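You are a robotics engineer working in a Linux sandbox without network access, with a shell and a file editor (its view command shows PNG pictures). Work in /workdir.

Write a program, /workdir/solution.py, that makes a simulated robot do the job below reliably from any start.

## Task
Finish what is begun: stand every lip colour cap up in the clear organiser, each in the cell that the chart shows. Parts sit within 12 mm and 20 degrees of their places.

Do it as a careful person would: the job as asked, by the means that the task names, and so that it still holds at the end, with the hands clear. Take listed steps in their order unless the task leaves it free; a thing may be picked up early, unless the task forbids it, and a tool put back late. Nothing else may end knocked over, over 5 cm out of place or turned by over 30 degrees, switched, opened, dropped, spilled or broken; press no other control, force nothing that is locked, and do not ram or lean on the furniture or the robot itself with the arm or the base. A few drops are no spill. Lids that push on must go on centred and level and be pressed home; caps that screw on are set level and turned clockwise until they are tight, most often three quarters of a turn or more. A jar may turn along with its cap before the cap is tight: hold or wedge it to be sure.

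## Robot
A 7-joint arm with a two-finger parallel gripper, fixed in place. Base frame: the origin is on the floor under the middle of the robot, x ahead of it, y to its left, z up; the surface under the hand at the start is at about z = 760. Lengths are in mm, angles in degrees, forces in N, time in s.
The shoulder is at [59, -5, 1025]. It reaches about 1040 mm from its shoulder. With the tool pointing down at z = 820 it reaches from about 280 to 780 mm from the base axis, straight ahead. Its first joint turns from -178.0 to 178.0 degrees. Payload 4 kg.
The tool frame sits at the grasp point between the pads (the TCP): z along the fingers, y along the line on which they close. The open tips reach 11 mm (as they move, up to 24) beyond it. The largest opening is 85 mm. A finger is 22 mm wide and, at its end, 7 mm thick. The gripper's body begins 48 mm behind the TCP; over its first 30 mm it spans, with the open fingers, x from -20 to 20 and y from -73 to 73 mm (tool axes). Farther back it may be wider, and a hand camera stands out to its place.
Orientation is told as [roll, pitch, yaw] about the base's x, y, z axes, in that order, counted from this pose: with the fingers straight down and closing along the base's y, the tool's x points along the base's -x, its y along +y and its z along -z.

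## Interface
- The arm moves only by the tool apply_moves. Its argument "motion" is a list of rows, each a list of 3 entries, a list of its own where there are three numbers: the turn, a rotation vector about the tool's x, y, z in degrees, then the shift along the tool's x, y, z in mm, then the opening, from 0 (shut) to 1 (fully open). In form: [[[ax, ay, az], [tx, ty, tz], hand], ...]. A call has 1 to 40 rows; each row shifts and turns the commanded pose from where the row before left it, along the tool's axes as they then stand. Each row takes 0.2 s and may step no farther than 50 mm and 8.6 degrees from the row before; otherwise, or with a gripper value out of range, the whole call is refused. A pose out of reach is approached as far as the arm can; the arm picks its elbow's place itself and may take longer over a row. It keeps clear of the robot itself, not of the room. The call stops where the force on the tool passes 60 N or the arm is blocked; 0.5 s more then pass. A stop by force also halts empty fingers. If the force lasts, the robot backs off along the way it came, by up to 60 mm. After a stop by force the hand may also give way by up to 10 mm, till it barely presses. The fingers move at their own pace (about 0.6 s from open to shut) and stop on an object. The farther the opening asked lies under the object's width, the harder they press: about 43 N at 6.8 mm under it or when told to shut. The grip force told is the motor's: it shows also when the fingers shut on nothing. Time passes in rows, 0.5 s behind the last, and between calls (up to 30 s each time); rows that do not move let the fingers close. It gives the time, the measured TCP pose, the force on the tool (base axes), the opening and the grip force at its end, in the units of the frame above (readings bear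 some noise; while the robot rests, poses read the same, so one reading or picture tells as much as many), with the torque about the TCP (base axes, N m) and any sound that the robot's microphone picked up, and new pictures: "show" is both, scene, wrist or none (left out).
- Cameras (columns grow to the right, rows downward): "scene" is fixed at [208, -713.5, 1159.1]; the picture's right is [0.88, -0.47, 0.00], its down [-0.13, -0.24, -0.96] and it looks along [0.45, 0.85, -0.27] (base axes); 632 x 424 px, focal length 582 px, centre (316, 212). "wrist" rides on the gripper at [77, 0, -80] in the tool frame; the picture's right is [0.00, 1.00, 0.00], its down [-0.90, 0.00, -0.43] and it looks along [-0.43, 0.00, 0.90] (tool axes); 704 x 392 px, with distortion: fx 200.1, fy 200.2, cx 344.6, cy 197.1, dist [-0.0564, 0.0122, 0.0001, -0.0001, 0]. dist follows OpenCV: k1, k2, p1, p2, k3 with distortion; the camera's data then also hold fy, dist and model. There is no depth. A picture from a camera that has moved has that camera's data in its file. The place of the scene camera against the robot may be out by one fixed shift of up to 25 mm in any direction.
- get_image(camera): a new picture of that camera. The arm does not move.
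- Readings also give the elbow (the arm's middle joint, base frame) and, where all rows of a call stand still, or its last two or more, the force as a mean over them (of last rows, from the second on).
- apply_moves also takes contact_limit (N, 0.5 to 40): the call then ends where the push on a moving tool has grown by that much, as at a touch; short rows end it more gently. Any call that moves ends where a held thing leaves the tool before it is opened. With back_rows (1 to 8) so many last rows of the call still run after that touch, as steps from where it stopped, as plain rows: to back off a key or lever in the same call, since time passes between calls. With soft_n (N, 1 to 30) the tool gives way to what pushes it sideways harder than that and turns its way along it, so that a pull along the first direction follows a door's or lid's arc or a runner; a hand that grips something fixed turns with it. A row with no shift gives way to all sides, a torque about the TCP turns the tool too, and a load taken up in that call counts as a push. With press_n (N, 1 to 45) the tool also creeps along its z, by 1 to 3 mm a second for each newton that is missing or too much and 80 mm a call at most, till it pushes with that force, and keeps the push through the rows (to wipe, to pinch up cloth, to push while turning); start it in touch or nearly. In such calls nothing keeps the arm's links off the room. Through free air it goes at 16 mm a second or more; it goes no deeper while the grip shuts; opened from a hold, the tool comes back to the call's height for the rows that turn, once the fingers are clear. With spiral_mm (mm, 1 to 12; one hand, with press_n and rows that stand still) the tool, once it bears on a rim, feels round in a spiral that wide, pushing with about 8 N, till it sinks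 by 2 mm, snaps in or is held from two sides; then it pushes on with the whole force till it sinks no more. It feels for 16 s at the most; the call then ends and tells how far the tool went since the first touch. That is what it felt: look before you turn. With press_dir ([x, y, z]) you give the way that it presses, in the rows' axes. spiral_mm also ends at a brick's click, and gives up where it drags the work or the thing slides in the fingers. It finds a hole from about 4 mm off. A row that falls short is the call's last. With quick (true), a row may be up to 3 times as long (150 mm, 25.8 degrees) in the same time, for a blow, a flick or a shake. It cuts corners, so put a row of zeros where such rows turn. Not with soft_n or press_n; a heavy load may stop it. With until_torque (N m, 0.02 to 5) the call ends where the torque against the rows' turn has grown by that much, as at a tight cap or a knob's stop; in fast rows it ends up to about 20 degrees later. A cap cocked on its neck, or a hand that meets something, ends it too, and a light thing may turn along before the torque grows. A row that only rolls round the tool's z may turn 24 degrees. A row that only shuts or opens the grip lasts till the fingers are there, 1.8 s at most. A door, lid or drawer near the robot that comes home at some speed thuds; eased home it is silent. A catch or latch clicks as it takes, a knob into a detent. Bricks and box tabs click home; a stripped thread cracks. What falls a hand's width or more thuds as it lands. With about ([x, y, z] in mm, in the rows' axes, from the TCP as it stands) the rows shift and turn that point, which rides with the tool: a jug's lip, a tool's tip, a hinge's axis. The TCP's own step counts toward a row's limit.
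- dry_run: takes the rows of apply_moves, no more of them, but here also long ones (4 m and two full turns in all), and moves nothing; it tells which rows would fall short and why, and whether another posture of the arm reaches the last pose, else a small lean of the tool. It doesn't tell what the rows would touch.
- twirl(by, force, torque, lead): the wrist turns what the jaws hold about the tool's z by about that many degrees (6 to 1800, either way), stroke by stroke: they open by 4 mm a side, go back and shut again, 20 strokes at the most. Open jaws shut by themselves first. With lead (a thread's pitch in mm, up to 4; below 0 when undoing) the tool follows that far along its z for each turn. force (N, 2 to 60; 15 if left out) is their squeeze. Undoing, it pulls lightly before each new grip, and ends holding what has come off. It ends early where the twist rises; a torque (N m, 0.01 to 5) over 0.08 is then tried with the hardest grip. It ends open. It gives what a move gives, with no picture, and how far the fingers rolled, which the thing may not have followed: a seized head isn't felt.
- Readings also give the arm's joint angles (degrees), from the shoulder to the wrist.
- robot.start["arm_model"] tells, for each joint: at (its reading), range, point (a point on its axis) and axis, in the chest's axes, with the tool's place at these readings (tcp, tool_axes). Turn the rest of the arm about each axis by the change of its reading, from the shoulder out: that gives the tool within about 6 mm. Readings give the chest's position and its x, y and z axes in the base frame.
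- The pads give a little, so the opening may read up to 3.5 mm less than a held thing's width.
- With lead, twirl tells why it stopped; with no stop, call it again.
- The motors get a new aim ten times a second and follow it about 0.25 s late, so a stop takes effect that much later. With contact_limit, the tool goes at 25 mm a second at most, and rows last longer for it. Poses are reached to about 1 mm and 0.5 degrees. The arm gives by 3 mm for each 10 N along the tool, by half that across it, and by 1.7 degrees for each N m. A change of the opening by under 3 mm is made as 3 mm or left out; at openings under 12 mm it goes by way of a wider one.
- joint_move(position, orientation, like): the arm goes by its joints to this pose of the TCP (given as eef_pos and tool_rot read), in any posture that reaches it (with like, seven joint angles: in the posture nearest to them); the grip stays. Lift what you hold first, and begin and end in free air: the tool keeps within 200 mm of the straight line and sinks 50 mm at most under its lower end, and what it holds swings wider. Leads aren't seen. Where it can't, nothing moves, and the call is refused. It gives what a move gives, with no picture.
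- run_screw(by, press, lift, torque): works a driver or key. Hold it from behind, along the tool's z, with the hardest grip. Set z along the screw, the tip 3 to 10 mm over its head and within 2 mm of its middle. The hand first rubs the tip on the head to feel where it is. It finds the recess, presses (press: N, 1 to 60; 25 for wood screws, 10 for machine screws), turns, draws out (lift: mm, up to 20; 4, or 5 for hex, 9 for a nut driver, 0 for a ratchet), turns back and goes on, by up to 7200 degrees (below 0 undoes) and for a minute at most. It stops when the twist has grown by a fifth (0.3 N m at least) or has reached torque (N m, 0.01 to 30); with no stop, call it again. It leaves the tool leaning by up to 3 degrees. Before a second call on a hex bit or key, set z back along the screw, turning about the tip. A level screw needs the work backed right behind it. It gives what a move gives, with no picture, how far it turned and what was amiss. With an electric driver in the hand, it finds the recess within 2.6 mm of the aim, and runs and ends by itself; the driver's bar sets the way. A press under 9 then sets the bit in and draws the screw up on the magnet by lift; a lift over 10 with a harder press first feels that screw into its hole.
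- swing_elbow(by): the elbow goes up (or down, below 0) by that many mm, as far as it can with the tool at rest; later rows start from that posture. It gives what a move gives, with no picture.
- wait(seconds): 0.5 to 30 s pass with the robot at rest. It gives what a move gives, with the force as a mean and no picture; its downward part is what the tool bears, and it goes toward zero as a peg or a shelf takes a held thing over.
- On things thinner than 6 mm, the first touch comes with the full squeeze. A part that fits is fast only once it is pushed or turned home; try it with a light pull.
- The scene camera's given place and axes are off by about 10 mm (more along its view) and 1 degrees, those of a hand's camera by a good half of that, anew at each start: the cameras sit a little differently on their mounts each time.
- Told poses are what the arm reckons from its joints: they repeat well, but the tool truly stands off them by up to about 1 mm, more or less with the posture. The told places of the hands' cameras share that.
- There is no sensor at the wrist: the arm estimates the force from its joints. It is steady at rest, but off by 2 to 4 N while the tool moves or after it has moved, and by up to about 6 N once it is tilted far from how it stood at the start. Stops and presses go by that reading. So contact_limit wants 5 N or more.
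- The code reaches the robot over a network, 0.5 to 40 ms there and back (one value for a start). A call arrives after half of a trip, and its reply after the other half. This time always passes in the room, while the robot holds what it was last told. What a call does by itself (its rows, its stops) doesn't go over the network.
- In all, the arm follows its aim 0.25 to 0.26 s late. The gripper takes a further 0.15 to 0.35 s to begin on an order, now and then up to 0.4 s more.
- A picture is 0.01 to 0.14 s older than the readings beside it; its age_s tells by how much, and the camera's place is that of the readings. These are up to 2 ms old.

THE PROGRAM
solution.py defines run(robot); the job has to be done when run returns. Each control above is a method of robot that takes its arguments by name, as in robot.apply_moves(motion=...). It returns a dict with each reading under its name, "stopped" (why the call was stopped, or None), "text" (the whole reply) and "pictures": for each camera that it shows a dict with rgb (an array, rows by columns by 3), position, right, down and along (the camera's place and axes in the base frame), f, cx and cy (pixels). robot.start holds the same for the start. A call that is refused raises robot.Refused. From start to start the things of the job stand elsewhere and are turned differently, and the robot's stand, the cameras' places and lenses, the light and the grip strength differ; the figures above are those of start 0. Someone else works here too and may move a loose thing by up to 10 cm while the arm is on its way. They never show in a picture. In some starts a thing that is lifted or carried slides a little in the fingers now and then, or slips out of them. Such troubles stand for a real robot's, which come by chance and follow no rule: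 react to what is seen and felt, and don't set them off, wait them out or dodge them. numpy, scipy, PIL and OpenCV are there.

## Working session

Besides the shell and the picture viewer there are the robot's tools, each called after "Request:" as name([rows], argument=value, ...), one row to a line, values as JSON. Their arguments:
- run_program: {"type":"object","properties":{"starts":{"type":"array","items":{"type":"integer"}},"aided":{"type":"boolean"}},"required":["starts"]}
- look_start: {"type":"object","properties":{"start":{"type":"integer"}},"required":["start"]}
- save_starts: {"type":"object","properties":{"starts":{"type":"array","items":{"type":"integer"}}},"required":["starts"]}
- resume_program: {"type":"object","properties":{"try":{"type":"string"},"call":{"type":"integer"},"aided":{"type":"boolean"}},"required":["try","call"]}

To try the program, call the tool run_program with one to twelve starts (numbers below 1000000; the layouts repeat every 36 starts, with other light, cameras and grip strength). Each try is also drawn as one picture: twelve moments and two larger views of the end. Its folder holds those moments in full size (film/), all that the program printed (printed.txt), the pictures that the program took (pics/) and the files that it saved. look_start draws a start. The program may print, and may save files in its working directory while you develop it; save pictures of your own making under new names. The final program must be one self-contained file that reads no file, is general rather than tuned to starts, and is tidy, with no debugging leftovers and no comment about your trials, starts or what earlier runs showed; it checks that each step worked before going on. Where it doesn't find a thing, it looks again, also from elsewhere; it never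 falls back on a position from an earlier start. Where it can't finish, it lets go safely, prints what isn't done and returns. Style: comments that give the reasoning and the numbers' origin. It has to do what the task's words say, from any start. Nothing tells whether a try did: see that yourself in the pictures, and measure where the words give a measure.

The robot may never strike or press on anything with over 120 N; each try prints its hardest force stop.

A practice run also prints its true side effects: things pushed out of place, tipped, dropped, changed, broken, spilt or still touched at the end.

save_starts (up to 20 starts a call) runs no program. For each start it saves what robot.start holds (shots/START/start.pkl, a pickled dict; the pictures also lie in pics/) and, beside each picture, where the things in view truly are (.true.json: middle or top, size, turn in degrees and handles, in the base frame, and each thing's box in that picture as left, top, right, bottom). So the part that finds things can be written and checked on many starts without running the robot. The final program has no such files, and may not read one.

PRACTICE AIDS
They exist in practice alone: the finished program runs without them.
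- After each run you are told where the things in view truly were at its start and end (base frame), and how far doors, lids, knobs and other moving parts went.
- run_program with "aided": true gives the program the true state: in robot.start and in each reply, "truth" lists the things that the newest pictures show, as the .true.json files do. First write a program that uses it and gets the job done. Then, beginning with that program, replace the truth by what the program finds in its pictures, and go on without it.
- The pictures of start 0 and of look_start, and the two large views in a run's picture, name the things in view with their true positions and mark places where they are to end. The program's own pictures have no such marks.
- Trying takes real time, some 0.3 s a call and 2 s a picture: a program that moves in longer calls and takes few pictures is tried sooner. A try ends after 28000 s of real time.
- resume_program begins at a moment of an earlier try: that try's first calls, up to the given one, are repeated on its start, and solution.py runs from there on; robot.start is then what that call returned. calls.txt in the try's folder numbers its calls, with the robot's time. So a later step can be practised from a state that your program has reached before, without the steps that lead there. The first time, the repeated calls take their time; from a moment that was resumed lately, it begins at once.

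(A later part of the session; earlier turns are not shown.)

```bash
cd /workdir; ls; wc -l src/*.py dev/*.py; cat src/a_head.py src/b_geometry.py src/c_hand.py src/d_camera.py
```

```text
dev
mont.py
pics
runs
shots
solution.py
src
start0
tab.py
   17 src/a_head.py
  114 src/b_geometry.py
   57 src/c_hand.py
  156 src/d_camera.py
  334 src/e_tubes.py
  100 src/f_organiser.py
   82 src/g_scene.py
  166 src/h_grips.py
  109 src/i_hand.py
  161 src/j_job.py
   48 dev/ba.py
    6 dev/build.py
    2 dev/cache.py
   17 dev/evalfind.py
   28 dev/exp_base.py
   36 dev/fake.py
   87 dev/fing.py
   36 dev/geo.py
   54 dev/harness.py
   28 dev/learn.py
   61 dev/lib.py
   14 dev/mk.py
   58 dev/orgfit.py
   26 dev/simjob.py
   30 dev/survey_main.py
 1827 total
"""Stand every lip colour cap up in its cell of the clear organiser.

Lengths are in mm, angles in degrees and forces in N, in the robot's base frame unless said otherwise.
"""
import functools
import itertools
import math
from dataclasses import dataclass, replace

import cv2
import numpy as np
from scipy.ndimage import distance_transform_edt, gaussian_filter1d, map_coordinates
from scipy.optimize import least_squares, milp
from scipy.spatial.transform import Rotation

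TABLE = 760.0
UP = np.array([0.0, 0.0, 1.0])
# ---------------------------------------------------------------- poses and the arm

FINGERS_DOWN = np.diag([-1.0, 1.0, -1.0])       # the tool's axes at roll, pitch, yaw = 0
UPPER_ARM, FOREARM, WRIST_TO_TCP = 420.8, 314.4, 309.5      # distances between the points of the arm's model
JOINT_LIMITS = np.array([175, 126, 175, 145, 175, 117, 175])


def turn(axis, degrees):
    """Rotation matrix (or a stack of them) about 'x', 'y' or 'z'."""
    angle = np.radians(degrees)
    i = "xyz".index(axis)
    j, k = (i + 1) % 3, (i + 2) % 3
    matrix = np.zeros(np.shape(angle) + (3, 3))
    matrix[..., i, i] = 1
    matrix[..., j, j] = matrix[..., k, k] = np.cos(angle)
    matrix[..., k, j] = np.sin(angle)
    matrix[..., j, k] = -np.sin(angle)
    return matrix


def level(heading):
    """Horizontal unit vector with this heading."""
    return turn("z", heading)[..., 0]


def bearing(vector):
    return math.degrees(math.atan2(vector[1], vector[0]))


def wrap(angle):
    return (angle + 180) % 360 - 180


def unit(vector):
    return vector / np.linalg.norm(vector, axis=-1, keepdims=True)


def attitude(yaw, pitch=0.0, roll=0.0):
    """Tool axes: at yaw 0 the camera is on the robot's side, pitch > 0 swings the fingers toward the camera's
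    side, and roll leans the hand about the level line between the pads."""
    return turn("z", yaw) @ turn("x", roll) @ turn("y", pitch) @ FINGERS_DOWN


@dataclass
class Pose:
    at: np.ndarray
    axes: np.ndarray

    @staticmethod
    def read(reply):
        axes = Rotation.from_euler("xyz", reply["tool_rot"], degrees=True).as_matrix() @ FINGERS_DOWN
        return Pose(np.array(reply["eef_pos"], float), axes)

    def to_base(self, points):
        return points @ self.axes.T + self.at

    def to_own(self, points):
        return (points - self.at) @ self.axes

    def moved(self, shift):
        return Pose(self.at + shift, self.axes)


class Arm:
    """Shoulder, elbow and wrist as ideal ball, hinge and ball. That is true to about 2 degrees: enough to choose
    a posture, which the robot then solves exactly."""

    def __init__(self, start):
        points = np.array(start["arm_model"]["point"])
        self.shoulder = np.array(start["chest position"]) + [points[0, 0], points[0, 1], points[1, 2]]

    def forward(self, joints):
        """The tool's pose, the elbow and the wrist at these joint angles."""
        upper = turn("z", joints[0]) @ turn("y", joints[1])
        lower = upper @ turn("z", -joints[2]) @ turn("y", joints[3])
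        tool = lower @ turn("z", -joints[4]) @ turn("y", joints[5]) @ turn("z", 180 - joints[6])
        elbow = self.shoulder + UPPER_ARM * upper[:, 2]
        wrist = elbow + FOREARM * lower[:, 2]
        return Pose(wrist + WRIST_TO_TCP * tool[:, 2], tool), elbow, wrist

    def posture(self, pose, near=None):
        """(joint angles, awkwardness) of the plainest elbow-up posture at this pose; None where there is none
        that leaves the joints 6 degrees of play."""
        reach = pose.at - WRIST_TO_TCP * pose.axes[:, 2] - self.shoulder
        span = np.linalg.norm(reach)
        if not 260 < span < 722:        # the elbow bends from 142 down to 22 degrees
            return None
        along = reach / span
        top = unit(UP - along * along[2])
        swivel = np.arange(-40, 41, 4.0)
        out = np.outer(np.cos(np.radians(swivel)), top) + np.outer(np.sin(np.radians(swivel)), np.cross(along, top))
        ahead = (UPPER_ARM ** 2 - FOREARM ** 2 + span ** 2) / (2 * span)
        elbow = ahead * along + math.sqrt(UPPER_ARM ** 2 - ahead ** 2) * out
        side = np.where(elbow[:, :2] @ reach[:2] < 0, -1, 1)        # the upper arm may lean backward
        j1 = np.degrees(np.arctan2(side * elbow[:, 1], side * elbow[:, 0]))
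        j2 = side * np.degrees(np.arccos(elbow[:, 2] / UPPER_ARM))
        upper = turn("z", j1) @ turn("y", j2)
        forearm = np.einsum("nji,nj->ni", upper, (reach - elbow) / FOREARM)
        j3 = -np.degrees(np.arctan2(forearm[:, 1], forearm[:, 0]))
        j4 = np.degrees(np.arccos(forearm[:, 2]))
        rest = (upper @ turn("z", -j3) @ turn("y", j4)).transpose(0, 2, 1) @ pose.axes
        options = []
        for flip in (1, -1):
            j5 = -np.degrees(np.arctan2(flip * rest[:, 1, 2], flip * rest[:, 0, 2]))
            j6 = flip * np.degrees(np.arccos(np.clip(rest[:, 2, 2], -1, 1)))
            j7 = wrap(180 - np.degrees(np.arctan2(flip * rest[:, 2, 1], -flip * rest[:, 2, 0])))
            options.append(np.stack([j1, j2, j3, j4, j5, j6, j7], axis=1))
        options = np.concatenate(options)
        play = (JOINT_LIMITS - abs(options))[:, [0, 1, 2, 4, 5, 6]].min(axis=1)
        cost = (np.tile(swivel, 2) / 25) ** 2 + (options[:, 4] / 90) ** 2 + (np.maximum(0, 25 - play) / 12) ** 2
        cost[play < 6] = np.inf
        travel = 0 if near is None else abs(options - near).max(axis=1) / 150
        best = np.argmin(cost + travel)
        return (options[best], cost[best]) if np.isfinite(cost[best]) else None
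# ---------------------------------------------------------------- the shape of the hand

PAD_HALF_WIDTH, PAD_THICKNESS = 11.0, 7.5


def tip_reach(opening):
    """How far the finger tips reach beyond the TCP: each finger swings on a 57.5 mm link, so 10.5 mm when open
    and 24 mm when nearly shut."""
    return math.sqrt(57.5 ** 2 - (opening / 2 - 5.7) ** 2) - 33.6


def prism(outline, half_width, spacing):
    """Points on the walls of a body with this (y, z) outline that spans x = +-half_width."""
    outline = np.array(outline, float)
    rim = np.concatenate([np.linspace(a, b, max(1, round(np.linalg.norm(b - a) / spacing)), endpoint=False)
                          for a, b in zip(outline, np.roll(outline, -1, axis=0))])
    layers = np.linspace(-half_width, half_width, max(3, round(2 * half_width / spacing) + 1))
    return np.array([[x, y, z] for x in layers for y, z in rim])


def link(a, b, radius):
    """Outline of a bar with round ends between two pivots."""
    arc = radius * level(bearing(b - a) + np.linspace(-90, 90, 5))[:, :2]
    return np.concatenate([b + arc, a - arc])


@functools.lru_cache(maxsize=None)
def finger_parts(opening):
    """Surface points (tool frame) of each convex part of both fingers at this whole opening, pads first.
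    The linkage was measured in the hand camera's pictures."""
    y, z = opening / 2, tip_reach(opening)
    knuckle_root, driver_root = np.array([13.2, -78.0]), np.array([30.6, -84.0])
    knuckle = np.array([y + 7.5, z - 44.5])
    heel = knuckle + [18.0, -6.5]
    driver = driver_root + 31.7 * level(bearing(knuckle - knuckle_root) - 56.7)[:2]
    back = y + PAD_THICKNESS
    half = [prism([[y, z], [back, z], [back, z - 37.5], [y, z - 37.5]], PAD_HALF_WIDTH, 3.7),
            prism([[back, z - 6], [y + 11, z - 8], [y + 13.4, z - 15], [y + 13.4, z - 41], [back, z - 41]], 6.7, 5),
            prism(link(knuckle, heel, 6), 6.7, 7), prism(link(heel, driver, 6), 12, 8),
            prism(link(driver_root, driver, 7), 12, 12), prism(link(knuckle_root, knuckle, 6.5), 19.5, 10)]
    return [part * [1, side, 1] for part in half for side in (1, -1)]


def drum(radius, front, back):
    return np.array([radius * level(a) + z * UP for a in range(0, 360, 20) for z in np.arange(front, back, -15)])


PALM = prism([[-14, -48.5], [14, -48.5], [38, -72], [38, -90], [-38, -90], [-38, -72]], 20, 10)
# The gripper's base, the arm's last link, the plug opposite the camera, and the camera on its bracket.
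HAND_BODY = np.concatenate([
    PALM, drum(39, -82, -140), drum(48, -140, -350),
    prism([[-16, -98], [16, -98], [16, -145], [-16, -145]], 12.5, 12) + [-42.5, 0, 0],
    prism([[-26, -70], [26, -70], [26, -135], [-26, -135]], 28, 14) + [85, 0, 0]])


def hand_points(opening):
    return np.concatenate(finger_parts(round(opening)) + [HAND_BODY])
# ---------------------------------------------------------------- the hand camera

# Where the camera nominally sits in the tool frame; the axes are the picture's right, down and along.
NOMINAL_MOUNT = Pose(np.array([77.1, 0.0, -80.6]), turn("y", -25.49) @ turn("z", 90))

# Straight edges of the outline of the open gripper's +y half (tool frame, from - to), ordered so that the
# background lies on the same side of each. They were measured in the hand camera's pictures.
FINGER_EDGES = np.array([
    [[9.52, -43.67, 8.75], [9.54, -48.60, 8.76]], [[-5.65, -42.55, 10.48], [6.62, -42.56, 10.48]],
    [[-10.99, -42.53, -24.60], [-10.99, -42.55, 4.85]], [[6.67, -55.90, -6.80], [6.67, -56.04, -21.80]],
    [[11.76, -73.70, -42.36], [11.76, -71.07, -63.28]], [[6.52, -61.90, -31.55], [6.52, -66.46, -33.22]],
    [[9.62, -8.44, -48.71], [9.63, -14.52, -48.69]], [[9.62, -0.97, -50.56], [9.62, -6.66, -49.03]],
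    [[16.85, -39.73, -55.67], [16.85, -35.74, -60.37]]])


class View:
    """A picture of the hand camera, with the tool's pose and the opening at which it was taken."""

    def __init__(self, picture, tool, opening, mount):
        self.rgb = picture["rgb"].astype(np.float32)
        self.grey = self.rgb.mean(axis=2)
        self.focal = np.array([picture["f"], picture["fy"]])
        self.centre = np.array([picture["cx"], picture["cy"]]) - 0.5        # told from a pixel's corner
        self.distortion = picture["dist"]
        self.tool, self.opening = tool, opening
        self.mount_at(mount)

    def mount_at(self, mount):
        self.camera = Pose(self.tool.to_base(mount.at), self.tool.axes @ mount.axes)

    def project(self, points):
        """Pixels (column, row) of base-frame points; far outside the picture for those that it can't show."""
        x, y, depth = np.moveaxis(self.camera.to_own(points), -1, 0)
        x, y = x / np.maximum(depth, 1), y / np.maximum(depth, 1)
        r2 = np.minimum(x * x + y * y, 6)       # the picture's corners lie at 5; beyond, the polynomial is void
        k1, k2, p1, p2, _ = self.distortion
        gain = 1 + r2 * (k1 + r2 * k2)
        lens = np.stack([x * gain + 2 * p1 * x * y + p2 * (r2 + 2 * x * x),
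                         y * gain + p1 * (r2 + 2 * y * y) + 2 * p2 * x * y], axis=-1)
        return lens * self.focal + self.centre

    def inside(self, pixels):
        return ((pixels > 3) & (pixels < np.array(self.grey.shape[::-1]) - 4)).all(axis=-1)

    def silhouette(self, bodies, grow):
        """Mask of convex bodies, each given by points in the base frame, grown by some pixels."""
        mask = np.zeros(self.grey.shape, np.uint8)
        for points in bodies:
            pixels = np.clip(self.project(points), -2000, 2000).round().astype(np.int32)
            cv2.fillConvexPoly(mask, cv2.convexHull(pixels), 1)
        return cv2.dilate(mask, np.ones((2 * grow + 1, 2 * grow + 1), np.uint8)) > 0

    def open_sky(self):
        """1 where the gripper does not hide the scene, else 0."""
        parts = finger_parts(round(self.opening)) + [PALM]
        mask = ~self.silhouette([self.tool.to_base(part) for part in parts], grow=2)
        mask[:2] = mask[-2:] = mask[:, :2] = mask[:, -2:] = False
        return mask.astype(np.float32)

    def tones(self):
        """Per pixel: lightness, redness and yellowness against the bare table near it (see tones_of). That takes
        out the exposure, the colour cast and the light's fall-off toward the wall."""
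        logs = np.log(cv2.resize(self.rgb, None, fx=0.25, fy=0.25, interpolation=cv2.INTER_AREA) + 1)
        lightness = logs.mean(axis=2)
        tint = logs - lightness[..., None]
        slope = np.hypot(*np.gradient(lightness))
        table = (slope < 0.03) & (self.open_sky[2::4, 2::4] > 0) & (abs(tint).max(axis=2) < 0.15)
        table[0, 0] = True
        cast = np.median(tint[table], axis=0)
        table &= abs(tint - cast).max(axis=2) < 0.04
        field = np.full_like(lightness, np.median(lightness[table]) if table.any() else 0)
        for tolerance in (0.6, 0.25):
            weight = (table & (abs(lightness - field) < tolerance)).astype(np.float32)
            field = field + cv2.GaussianBlur(weight * (lightness - field), (0, 0), 9) / (
                cv2.GaussianBlur(weight, (0, 0), 9) + 0.01)
        return tones_of(self.rgb / cv2.resize(np.exp(field[..., None] + cast), self.grey.shape[::-1]))


def tones_of(colours):
    """Log lightness, redness and yellowness of colours given as fractions of the table's. The added 0.25 keeps
    the grain of dark things small."""
    red, green, blue = np.moveaxis(np.log((colours + 0.25) / 1.25), -1, 0)
    return np.stack([(red + green + blue) / 3, red - green, green - blue], axis=-1).astype(np.float32)


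def sample(image, pixels):
    """The image at pixels of any array shape, interpolated."""
    flat = pixels.reshape(-1, 2).astype(np.float32)
    rows = np.resize(flat, (-(-len(flat) // 1024), 1024, 2))        # OpenCV limits the side of a map
    values = cv2.remap(image, rows, None, cv2.INTER_LINEAR, borderMode=cv2.BORDER_REPLICATE)
    return values.reshape((-1,) + image.shape[2:])[:len(flat)].reshape(pixels.shape[:-1] + image.shape[2:])


def across(view, points, directions):
    """Pixels of points on lines in space, and the lines' unit normals in the picture."""
    pixels = view.project(points)
    tangent = unit(view.project(points + 0.2 * unit(directions)) - pixels + 1e-9)
    return pixels, np.stack([-tangent[..., 1], tangent[..., 0]], axis=-1)


def strongest(grey, pixels, normals, reach, order):
    """Within reach (pixels) along each normal: where the picture brightens fastest (order 1) or has its
    brightest thin line (order 2), to a fraction of a pixel, and how strongly; 0 where there is no such peak."""
    steps = np.arange(-reach - 3, reach + 3.01, 0.25)
    tangents = normals[:, ::-1] * [1, -1]
    grid = pixels[:, None, None] + normals[:, None, None] * steps[:, None, None]
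    grid = grid + tangents[:, None, None] * np.array([[-1.0], [0.0], [1.0]])
    profile = map_coordinates(grey, [grid[..., 1], grid[..., 0]], order=3, mode="nearest").mean(axis=2)
    response = gaussian_filter1d(profile, 3.2, axis=1, order=order, truncate=6) * (4 if order == 1 else -16)
    peak = 12 + response[:, 12:-12].argmax(axis=1)
    before, at, after = (response[np.arange(len(peak)), peak + k] for k in (-1, 0, 1))
    offset = steps[peak] + 0.125 * (before - after) / np.minimum(before - 2 * at + after, -1e-9)
    is_peak = (at > before) & (at > after)
    return pixels + normals * np.where(is_peak, offset, 0)[:, None], np.where(is_peak, at, 0)


def calibrate_mount(views):
    """The camera's true place on the hand, from the open fingers' outline in several pictures of the table.
    It sits up to about 12 mm and 0.8 degrees off the nominal one, far more than a cell forgives."""
    # The gripper is the only thing that is dark in all the pictures.
    grey = np.sort([view.grey for view in views], axis=0)[-3:].mean(axis=0)
    view = View({"rgb": grey[..., None], "f": views[0].focal[0], "fy": views[0].focal[1],
                 "cx": views[0].centre[0] + 0.5, "cy": views[0].centre[1] + 0.5, "dist": views[0].distortion},
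                Pose(np.zeros(3), np.eye(3)), 85, NOMINAL_MOUNT)
    edges = np.concatenate([FINGER_EDGES, FINGER_EDGES[:, ::-1] * [1, -1, 1]])
    directions = np.repeat(edges[:, 1] - edges[:, 0], 8, axis=0)
    points = np.linspace(edges[:, 0], edges[:, 1], 8, axis=1).reshape(-1, 3)

    def mount(error):
        axes = NOMINAL_MOUNT.axes @ Rotation.from_rotvec(error[3:6], degrees=True).as_matrix()
        return Pose(NOMINAL_MOUNT.to_base(error[:3]), axes)

    shifts = np.array(list(itertools.product(np.arange(-18, 18.1, 1.2), repeat=3)))
    normals = across(view, points, directions)[1][1::3]
    pixels = view.project(points[1::3] - (shifts @ NOMINAL_MOUNT.axes.T)[:, None])
    log_grey = np.log(grey + 10)
    contrast = sample(log_grey, pixels + 3 * normals) - sample(log_grey, pixels - 3 * normals)
    contrast = np.where(view.inside(pixels), np.minimum(contrast, 0.8), 0.4)       # the palm may be out of frame
    error = np.r_[shifts[contrast.mean(axis=1).argmax()], 0, 0, 0, 0]
    for reach in (5, 3, 2):
        view.mount_at(mount(error))
        pixels, normals = across(view, points, directions)
        found, strength = strongest(grey, pixels, normals, reach, order=1)
        good = (strength > 0.06 * np.median(grey)) & view.inside(pixels)

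        def misfit(error):      # the seventh number is how far blur widens the outline; the tail is the prior
            view.mount_at(mount(error))
            gaps = ((view.project(points) - found) * normals).sum(axis=1) + error[6]
            return np.r_[gaps[good], error * [0.03, 0.03, 0.03, 0.4, 0.4, 0.4, 0.5]]

        error = least_squares(misfit, error, loss="soft_l1", f_scale=0.3).x
    if good.sum() < max(50, 0.8 * view.inside(pixels).sum()) or np.median(abs(misfit(error))) > 0.4:
        return None
    return mount(error)
```

```bash
cd /workdir; cat dev/e_tubes.tpl; sed -n 1,80p src/e_tubes.py | cut -c1-200
```

```text
# ---------------------------------------------------------------- the lip colours

class Kind:
    """One lip colour: its size, and its colours from the foot to the top of the cap."""

    def __init__(self, name, width, faces, bands, square=False):
        self.name, self.width, self.square = name, width, square
        self.radius = width / 2
        ends, colours = zip(*(band.split(":") for band in bands.split()))
        self.length = float(ends[-1])
        self.faces = self.tones_from(faces.split())
        fine = np.arange(0, self.length, 0.25)
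        blurred = gaussian_filter1d(self.tones_from(colours)[np.searchsorted(np.array(ends, float), fine)], 4, axis=0)
        self.stations = np.linspace(2, self.length - 2, round(self.length / 2))
        self.tones = blurred[(self.stations * 4).astype(int)]

    @staticmethod
    def tones_from(colours):
        return tones_of(np.array([list(bytes.fromhex(colour)) for colour in colours]) / 128)


#KINDS


@dataclass
class Tube:
    kind: Kind
    foot: np.ndarray        # the middle of its lower end
    axis: np.ndarray        # unit vector from the foot to the cap

    def at(self, distance):
        return self.foot + np.multiply.outer(distance, self.axis)

    @property
    def top(self):
        return self.at(self.kind.length)

    @property
    def middle(self):
        return self.at(self.kind.length / 2)

    def seen_from(self, pose):
        """The tube in the base frame, if it is given in the frame of this pose."""
        return Tube(self.kind, pose.to_base(self.foot), pose.axes @ self.axis)

    def relative_to(self, pose):
        return Tube(self.kind, pose.to_own(self.foot), self.axis @ pose.axes)

    def sides(self):
        """Two unit vectors across the tube; the first is level, or along y for a standing one."""
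        side = unit(np.cross(UP, self.axis) if abs(self.axis[2]) < 0.7 else np.cross(self.axis, level(0)))
        return side, np.cross(self.axis, side)

    def surface(self):
        side, over = self.sides()
        ring = level(np.arange(0, 360, 45))[:, :2]
        ring = self.kind.radius * (ring.round() if self.kind.square else ring) @ [side, over]
        return (self.at(np.linspace(0, self.kind.length, 12))[:, None] + ring).reshape(-1, 3)

    def distance(self, points):
        """Signed distance of points from the tube's surface."""
        offset = points - self.middle
        side, over = (abs(offset @ vector) for vector in self.sides())
        radial = (np.maximum(side, over) if self.kind.square else np.hypot(side, over)) - self.kind.radius
        axial = abs(offset @ self.axis) - self.kind.length / 2
        return np.minimum(np.maximum(radial, axial), 0) + np.hypot(np.maximum(radial, 0), np.maximum(axial, 0))


def lying(kind, x, y, heading):
    """The tube on the table with its middle at x, y and its cap toward the heading."""
    axis = level(heading)
    return Tube(kind, np.array([x, y, TABLE + kind.radius]) - axis * kind.length / 2, axis)


TONE_SPREAD = np.array([0.11, 0.035, 0.035])      # how far a tube's tones scatter between pictures


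def likeness(differences):
    """1 for equal tones, falling toward 0; a print or a glint costs no more than any other mismatch."""
    return 1 / (1 + ((differences / TONE_SPREAD) ** 2).sum(axis=-1) / 6)


def look_along(view, kind, feet, axes, visible):
    """What a picture shows where the tube would be, for many guessed poses. Returns the tones and the visibility
    of three groups of spots: across each station (out, in, three in the middle, in, out), at each end (in, out)
    and on each end face (two near its rim, where the black lipstick's ends differ)."""
    to_camera = view.camera.at - feet
    along = (to_camera * axes).sum(axis=1, keepdims=True)
    facing = unit(to_camera - along * axes)
    side = np.cross(axes, facing)
    half = np.full((len(feet), 1), kind.radius)
    if kind.square:
        half = half * np.where(abs(axes[:, 2:]) < 0.1, abs(facing[:, 2:]) + abs(side[:, 2:]), 1)
    step = max(0.9, 1.1 * np.linalg.norm(to_camera[0]) / view.focal[0])       # a little over a pixel
    lateral = half * [-1, -1, -0.45, 0, 0.45, 1, 1] + step * np.array([-1, 1, 0, 0, 0, -1, 1])
    rise = kind.radius * np.array([0, 0, 0.89, 1, 0.89, 0, 0])
    section = lateral[..., None] * side[:, None] + rise[:, None] * facing[:, None]
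    body = (feet[:, None] + kind.stations[:, None] * axes[:, None])[:, :, None] + section[:, None]
    centres = feet[:, None] + np.array([[0], [kind.length]]) * axes[:, None]
    outward = np.array([[-1], [1]]) * axes[:, None]
    shown = (unit(view.camera.at - centres) * outward).sum(axis=-1)       # > 0 where the end face is in sight
    # The outline of an end is its far rim where the face shows, else its near rim.
    rims = centres - 0.85 * kind.radius * np.sign(shown)[..., None] * facing[:, None]
    ends = rims[:, :, None] + (step / np.sqrt(1 - shown ** 2))[..., None, None] * np.array([[-1], [1]]) * outward[:, :, None]
    faces = centres[:, :, None] + np.array([[-0.7], [0.7]]) * kind.radius * side[:, None, None]
    pixels = [view.project(points) for points in (body, ends, faces)]
    tones = [sample(view.tones, spots) for spots in pixels]
    seen = [sample(visible, spots) for spots in pixels]
    seen[2] = seen[2] * np.clip((shown - 0.25) * 4, 0, 1)[..., None]
    return tones, seen


def evidence(view, kind, feet, axes, visible):
    """How well each guessed pose explains the picture: summed colour likeness, summed outline strength, and the
    weight of the spots that are in sight."""
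    (body, ends, faces), (body_seen, ends_seen, faces_seen) = look_along(view, kind, feet, axes, visible)
    seen = body_seen[:, :, 2:5].min(axis=2)
    differences = body[:, :, 2:5].mean(axis=2) - kind.tones
    # Shade darkens a tube as a whole, so most of the common difference in lightness is forgiven.
    shade = (np.clip(differences[..., 0], -0.25, 0.25) * seen).sum(axis=1) / (seen.sum(axis=1) + 1e-6)
    differences[..., 0] -= 0.7 * shade[:, None]
    colour = (likeness(differences) * seen).sum(axis=1)
    colour += (likeness((faces - kind.faces[:, None]) / 2) * faces_seen).sum(axis=(1, 2))

    def contrast(a, b):
        return np.log1p(np.linalg.norm((a - b) * [1, 1.5, 1.5], axis=-1) / 0.12)

    # An edge whose inner side is unlike the tube's middle is rather a neighbour's, beyond a dark gap.
    outer, inner, middle = body[:, :, [0, 6]], body[:, :, [1, 5]], body[:, :, [2, 4]]
    sides = (contrast(outer, inner) - 0.5 * contrast(inner, middle) + 0.3) * body_seen[:, :, [0, 6]]
    caps = contrast(ends[:, :, 0], ends[:, :, 1]) * ends_seen.min(axis=2)
    return colour, sides.mean(axis=2).sum(axis=1) + 4 * caps.sum(axis=1), seen.sum(axis=1) + faces_seen.sum(axis=(1, 2))


def rate(sights, kind, feet, axes):
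    """Mean colour likeness, mean outline strength and the share in sight, over several (view, visible) pairs."""
    colour, outline, weight = np.sum([evidence(view, kind, feet, axes, visible) for view, visible in sights], axis=0)
    return colour / (weight + 2), outline / (weight + 2), weight / len(kind.stations)


def climb(score, start, steps, rounds):
    """Pattern search: try every combination of one step down, none or up, and halve the steps when none wins."""
    best, steps = np.array(start, float), np.array(steps, float)
    pattern = np.array(list(itertools.product((0, -1, 1), repeat=len(best))))
    for _ in range(4 * rounds):
        winner = score(best + pattern * steps).argmax()
        best = best + pattern[winner] * steps
        if winner == 0:
            steps, rounds = steps / 2, rounds - 1
        if rounds == 0:
            break
    return best


def fit_lying(sights, tube, reach=0.0, rounds=3):
    """The lying tube's best pose within about reach of this one, with its likeness, outline and share in sight."""
    kind, heading = tube.kind, bearing(tube.axis)
    side = tube.sides()[0]

    def poses(guesses):     # along, across, turn
        axes = level(heading + guesses[:, 2])
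        return tube.middle + guesses[:, :1] * tube.axis + guesses[:, 1:2] * side - axes * kind.length / 2, axes

    def score(guesses):
        colour, outline, _ = rate(sights, kind, *poses(guesses))
        return colour + 0.35 * outline

    count = int(reach / 1.5)
    shifts = 1.5 * np.arange(-count, count + 1)
    guesses = np.array(list(itertools.product(shifts[count % 2::2], shifts, (-6, -3, 0, 3, 6) if count else (0,))))
    best = climb(score, guesses[score(guesses).argmax()], (1.6, 1.2, 1.6), rounds)
    feet, axes = poses(best[None])
    return Tube(kind, feet[0], axes[0]), *(value[0] for value in rate(sights, kind, feet, axes))


def best_sights(sights, tube, count):
    """The nearest few of the (view, visible) pairs that show most of the tube."""
    spots = tube.at(np.linspace(0, tube.kind.length, 10))

    def badness(sight):
        view, visible = sight
        hidden = 1 - sample(visible, view.project(spots)).mean()
        return np.linalg.norm(view.camera.at - tube.middle) * (1 + 2 * hidden)

    return sorted(sights, key=badness)[:count]


# ---------------------------------------------------------------- finding the lip colours on the table

MAP_CORNER, MAP_CELL, MAP_SHAPE = np.array([300.0, -480.0]), 1.5, (460, 760)       # x to 990, y to 660


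def map_points(height):
    cells = np.stack(np.indices(MAP_SHAPE), axis=-1)
    return np.concatenate([MAP_CORNER + MAP_CELL * cells, np.full(MAP_SHAPE + (1,), height)], axis=-1)


def map_pixels(points):
    return ((points[..., :2] - MAP_CORNER) / MAP_CELL)[..., ::-1]


def mosaic(sights):
    """Tones from above at the height of a lying tube: in each cell the median of the three nearest pictures, so
    that what stands higher, and thus elsewhere in each picture, fades."""
    points = map_points(TABLE + 10)
    tones, distances = [], []
    for view, visible in sights:
        pixels = view.project(points)
        tones.append(sample(view.tones, pixels))
        distances.append(np.linalg.norm(points - view.camera.at, axis=-1) + 1e4 * (sample(visible, pixels) < 0.99))
    order = np.argsort(distances, axis=0)[:3]
    distances = np.take_along_axis(np.array(distances), order, axis=0)
    tones = np.take_along_axis(np.array(tones), order[..., None], axis=0)
    tones = np.where((distances > 1.6 * distances[0])[..., None], tones[0], tones)
    return np.median(tones, axis=0) * (distances[0] < 1e4)[..., None]


def opened(mask, width, least_area):
    """The map without its parts that are narrower than width (mm) or smaller than least_area (square mm)."""
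    size = 2 * round(width / MAP_CELL / 2) + 1
    mask = cv2.morphologyEx(mask.astype(np.uint8), cv2.MORPH_OPEN, cv2.getStructuringElement(cv2.MORPH_ELLIPSE, (size, size)))
    _, labels, stats, _ = cv2.connectedComponentsWithStats(mask)
    return (mask > 0) & (stats[labels, cv2.CC_STAT_AREA] * MAP_CELL ** 2 > least_area)


def bare_table(tones):
    """Where the mosaic is plain and has the table's grey."""
    smooth = cv2.GaussianBlur(tones, (0, 0), 1.2)
    plain = np.hypot(*np.gradient(smooth[..., 0])) < 0.012
    return plain & (abs(smooth) < [0.3, 0.025, 0.025]).all(axis=-1) & tones.any(axis=-1)


def guesses_for(kinds, tones, region, count):
    """For each kind the most promising lying poses, from a sweep of its colours over the mosaic."""
    tones = cv2.GaussianBlur(tones, (0, 0), 1.0)
    slopes = np.stack(np.gradient(tones * np.float32([1, 1.5, 1.5]), axis=(0, 1)), axis=-1)
    busy = cv2.blur(np.linalg.norm(slopes, axis=(2, 3)), (9, 9)) > 0.022
    busy &= region
    busy[1::2] = busy[:, 1::2] = busy[:45] = busy[-45:] = busy[:, :45] = busy[:, -45:] = False
    cells = np.flatnonzero(busy)
    stations = np.arange(-60, 61, 3.0)
    spans = np.array([abs(stations) < kind.length / 2 - 1.5 for kind in kinds] * 2, np.float32)
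    spans /= spans.sum(axis=1, keepdims=True)
    wanted = np.array([[np.interp(sign * stations + kind.length / 2, kind.stations, channel) for channel in kind.tones.T]
                       for sign in (1, -1) for kind in kinds], np.float32).transpose(0, 2, 1) / TONE_SPREAD
    scaled = (tones / TONE_SPREAD).astype(np.float32).reshape(-1, 3)
    best = np.full((len(cells), len(kinds)), -np.inf)
    best_heading = np.zeros(best.shape)
    for heading in range(0, 180, 5):
        axis, side = level(heading)[:2], level(heading + 90)[:2]

        def line(offset):
            return cells[:, None] + ((stations[:, None] * axis + offset * side) / MAP_CELL).round().astype(int) @ [MAP_SHAPE[1], 1]

        found = scaled[line(0)]
        misfit = (found ** 2).sum(axis=2) @ spans.T + ((wanted ** 2).sum(axis=2) * spans).sum(axis=1)
        misfit -= 2 * found.reshape(len(cells), -1) @ (wanted * spans[..., None]).reshape(len(spans), -1).T.astype(np.float32)
        edges = np.log1p(np.linalg.norm(slopes @ side.astype(np.float32), axis=2) / 0.04).ravel()
        outline = np.minimum(edges[line(-7.5)] @ spans.T, edges[line(7.5)] @ spans.T)
        scores = 1 / (1 + misfit / 6) + 0.35 * outline
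        for flip, score in zip((0, 180), np.split(scores, 2, axis=1)):
            best_heading[score > best] = heading + flip
            best = np.maximum(best, score)
    places = map_points(0).reshape(-1, 3)[cells, :2]
    guesses = []
    for kind, score, headings in zip(kinds, best.T, best_heading.T):
        for _ in range(count):
            i = score.argmax()
            guesses.append(lying(kind, *places[i], headings[i]))
            score[np.linalg.norm(places - places[i], axis=1) < 12] = -np.inf
    return guesses


def either_way(sights, tube, reach=0.0):
    """The better fit of the tube as it is and end for end."""
    fits = [fit_lying(sights, guess, reach) for guess in (tube, Tube(tube.kind, tube.top, -tube.axis))]
    return max(fits, key=lambda fit: fit[1] + 0.35 * fit[2])


def find_tubes(sights, tones, region, kinds):
    """The set of lying tubes, one of each kind at most and none in another, that explains the pictures best."""
    options, worths = [], []
    for guess in guesses_for(kinds, tones, region, 6):
        near = best_sights(sights, guess, 3)
        tube, colour, outline, share = fit_lying(near, guess, rounds=1)
        if colour > 0.5:
            tube, colour, outline, share = either_way(near, tube)
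        # A print on the chart can pass for a tube in one picture, but not in three from different places.
        worth = colour + 0.35 * min(outline, 0.9) - 0.75 - 0.2 * max(0, 2.6 - share)
        if worth > 0:
            options.append(tube)
            worths.append(worth * tube.kind.length)
    if not options:
        return []
    cores = np.array([tube.at(np.linspace(6, tube.kind.length - 6, 15)) for tube in options])
    clash = np.array([tube.distance(cores).min(axis=1) < 1 for tube in options])
    clash |= np.array([[a.kind is b.kind for a in options] for b in options])
    pairs = np.eye(len(options))[np.argwhere(np.triu(clash | clash.T, 1))].sum(axis=1)
    chosen = milp(-np.array(worths), integrality=1, bounds=(0, 1), constraints=(pairs, 0, 1) if len(pairs) else None).x
    return [either_way(best_sights(sights, tube, 3), tube, 4.5)[0] for tube in itertools.compress(options, chosen > 0.5)]
# ---------------------------------------------------------------- the lip colours

class Kind:
    """One lip colour: its size, and its colours from the foot to the top of the cap."""

    def __init__(self, name, width, faces, bands, square=False):
        self.name, self.width, self.square = name, width, square
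        self.radius = width / 2
        ends, colours = zip(*(band.split(":") for band in bands.split()))
        self.length = float(ends[-1])
        self.faces = self.tones_from(faces.split())
        fine = np.arange(0, self.length, 0.25)
        blurred = gaussian_filter1d(self.tones_from(colours)[np.searchsorted(np.array(ends, float), fine)], 4, axis=0)
        self.stations = np.linspace(2, self.length - 2, round(self.length / 2))
        self.tones = blurred[(self.stations * 4).astype(int)]

    @staticmethod
    def tones_from(colours):
        return tones_of(np.array([list(bytes.fromhex(colour)) for colour in colours]) / 128)


# The chart as it reads: rows of six from the back row to the front row, each from left to right. Widths and colours
# were measured in the hand camera's pictures. After the name and the width come the colours of the foot's and the
# cap's end face, then each band's far end (mm from the foot) and colour: rrggbb when the bare table is 808080.
KINDS = [
    Kind("square silver", 14, "808080 808080", "108:808080", square=True),
    Kind("square beige", 13, "6f6661 8b756a", "8:6f655f 78:7d6b61 108:8d7264", square=True),
    Kind("tulip top", 16, "808080 808080", "109:808080"),
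    Kind("slim red", 12, "808080 808080", "116:808080"),
    Kind("slim black", 12, "808080 808080", "116:808080"),
    Kind("all orange", 16, "808080 808080", "117:808080"),
    Kind("slim white, crusted", 12.5, "777676 848486", "55:817f80 60:585352 102.5:808082"),
    Kind("long, all pink", 16, "442f2c 685b5a", "4:665a5a 75:785657 79:654c4a 86:81695c 104:7a5c5b 108:6c5a59"),
    Kind("short, black cap", 16, "403c3c 29292a",
         "4:413b3b 7:4e3a3a 25:663f40 44:654344 48:4a3b34 61:2d2923 67:4c422e 70:28251f 86:242425"),
    Kind("long, black cap", 16, "5f5d5d 2a292a",
         "4:5d5a59 7:594847 56:623e3b 59:573d39 62:47392e 75:302a21 80:524731 83:2d291f 101:201f20"),
    Kind("dark red, grey cap", 17, "564846 524f51", "9:534340 52:4f2f2c 68:573b36 80:4b302e 85:493937 115:484243"),
    Kind("mauve, pink cap", 14, "413737 775862", "8:3f3333 43:3f2e2e 82:3d2f30 90:5b4244 122.5:74515c"),
    Kind("cream, crusted", 16, "78726e 777471", "39:877e78 44:685e56 83:827e78"),
    Kind("red, silver cap", 15, "523430 9c8786", "6:4e4847 9:674945 53:6b3f38 56:55403c 100:746c68 104.5:5e5352"),
    Kind("all purple", 17, "636068 1d1a22", "13:575360 51:4f4a60 97:4d475e 101:494652"),
    Kind("coral and pink", 16, "381f1b 552a23",
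         "4:5e372f 28:743a2e 31:81534a 62:8e675f 65:723f35 85:703226 89.5:743f36"),
    Kind("flowers on the cap", 13.5, "4d3f2d 322c2c", "14:5a2c26 30:663e38 47:61433e 58:58433f 89:705d5e 94:5f5554"),
    Kind("red stripes", 18, "86796d 2f2a28",
         "4:8b776b 12:89564b 15:86433a 23:8c4f46 26:823f37 29:835f58 76:797671 80:4c4b4a"),
    Kind("black lipstick", 20, "4c3d1e 50432b", "4:1e1a14 9:151414 66:0d0d11 70.5:18181a"),
    Kind("pale pink, lemon", 18, "786969 675d65",
         "8:867170 11:73624e 20:817549 23:87745e 36:8f7475 51:80656a 69:6c5d68"),
    Kind("lilac cap, no lemon", 18, "8c7976 2c2728", "42:816864 69:61525b 74:4d4448"),
    Kind("peach, lemon", 18, "523d39 645d5e", "8:8c6b63 11:79614c 21:87764b 24:8b705a 40:8e6c67 55:886a6b 73:766668"),
    Kind("square pink lipstick", 20.5, "5d4944 726865",
         "5:8c7460 18:8e7b54 21:8a715a 51:94736a 56:7a544c 73:937369 77:7b6b67", square=True),
    Kind("brown, gold cap", 16.5, "332c26 6d6146", "30:3f362d 41:4f4336 44:5c4b28 75:7b6224 79:6f5f38"),
]


@dataclass
class Tube:
    kind: Kind
    foot: np.ndarray        # the middle of its lower end
    axis: np.ndarray        # unit vector from the foot to the cap

    def at(self, distance):
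        return self.foot + np.multiply.outer(distance, self.axis)

    @property
    def top(self):
        return self.at(self.kind.length)

    @property
    def middle(self):
        return self.at(self.kind.length / 2)

    def seen_from(self, pose):
        """The tube in the base frame, if it is given in the frame of this pose."""
        return Tube(self.kind, pose.to_base(self.foot), pose.axes @ self.axis)

    def relative_to(self, pose):
```

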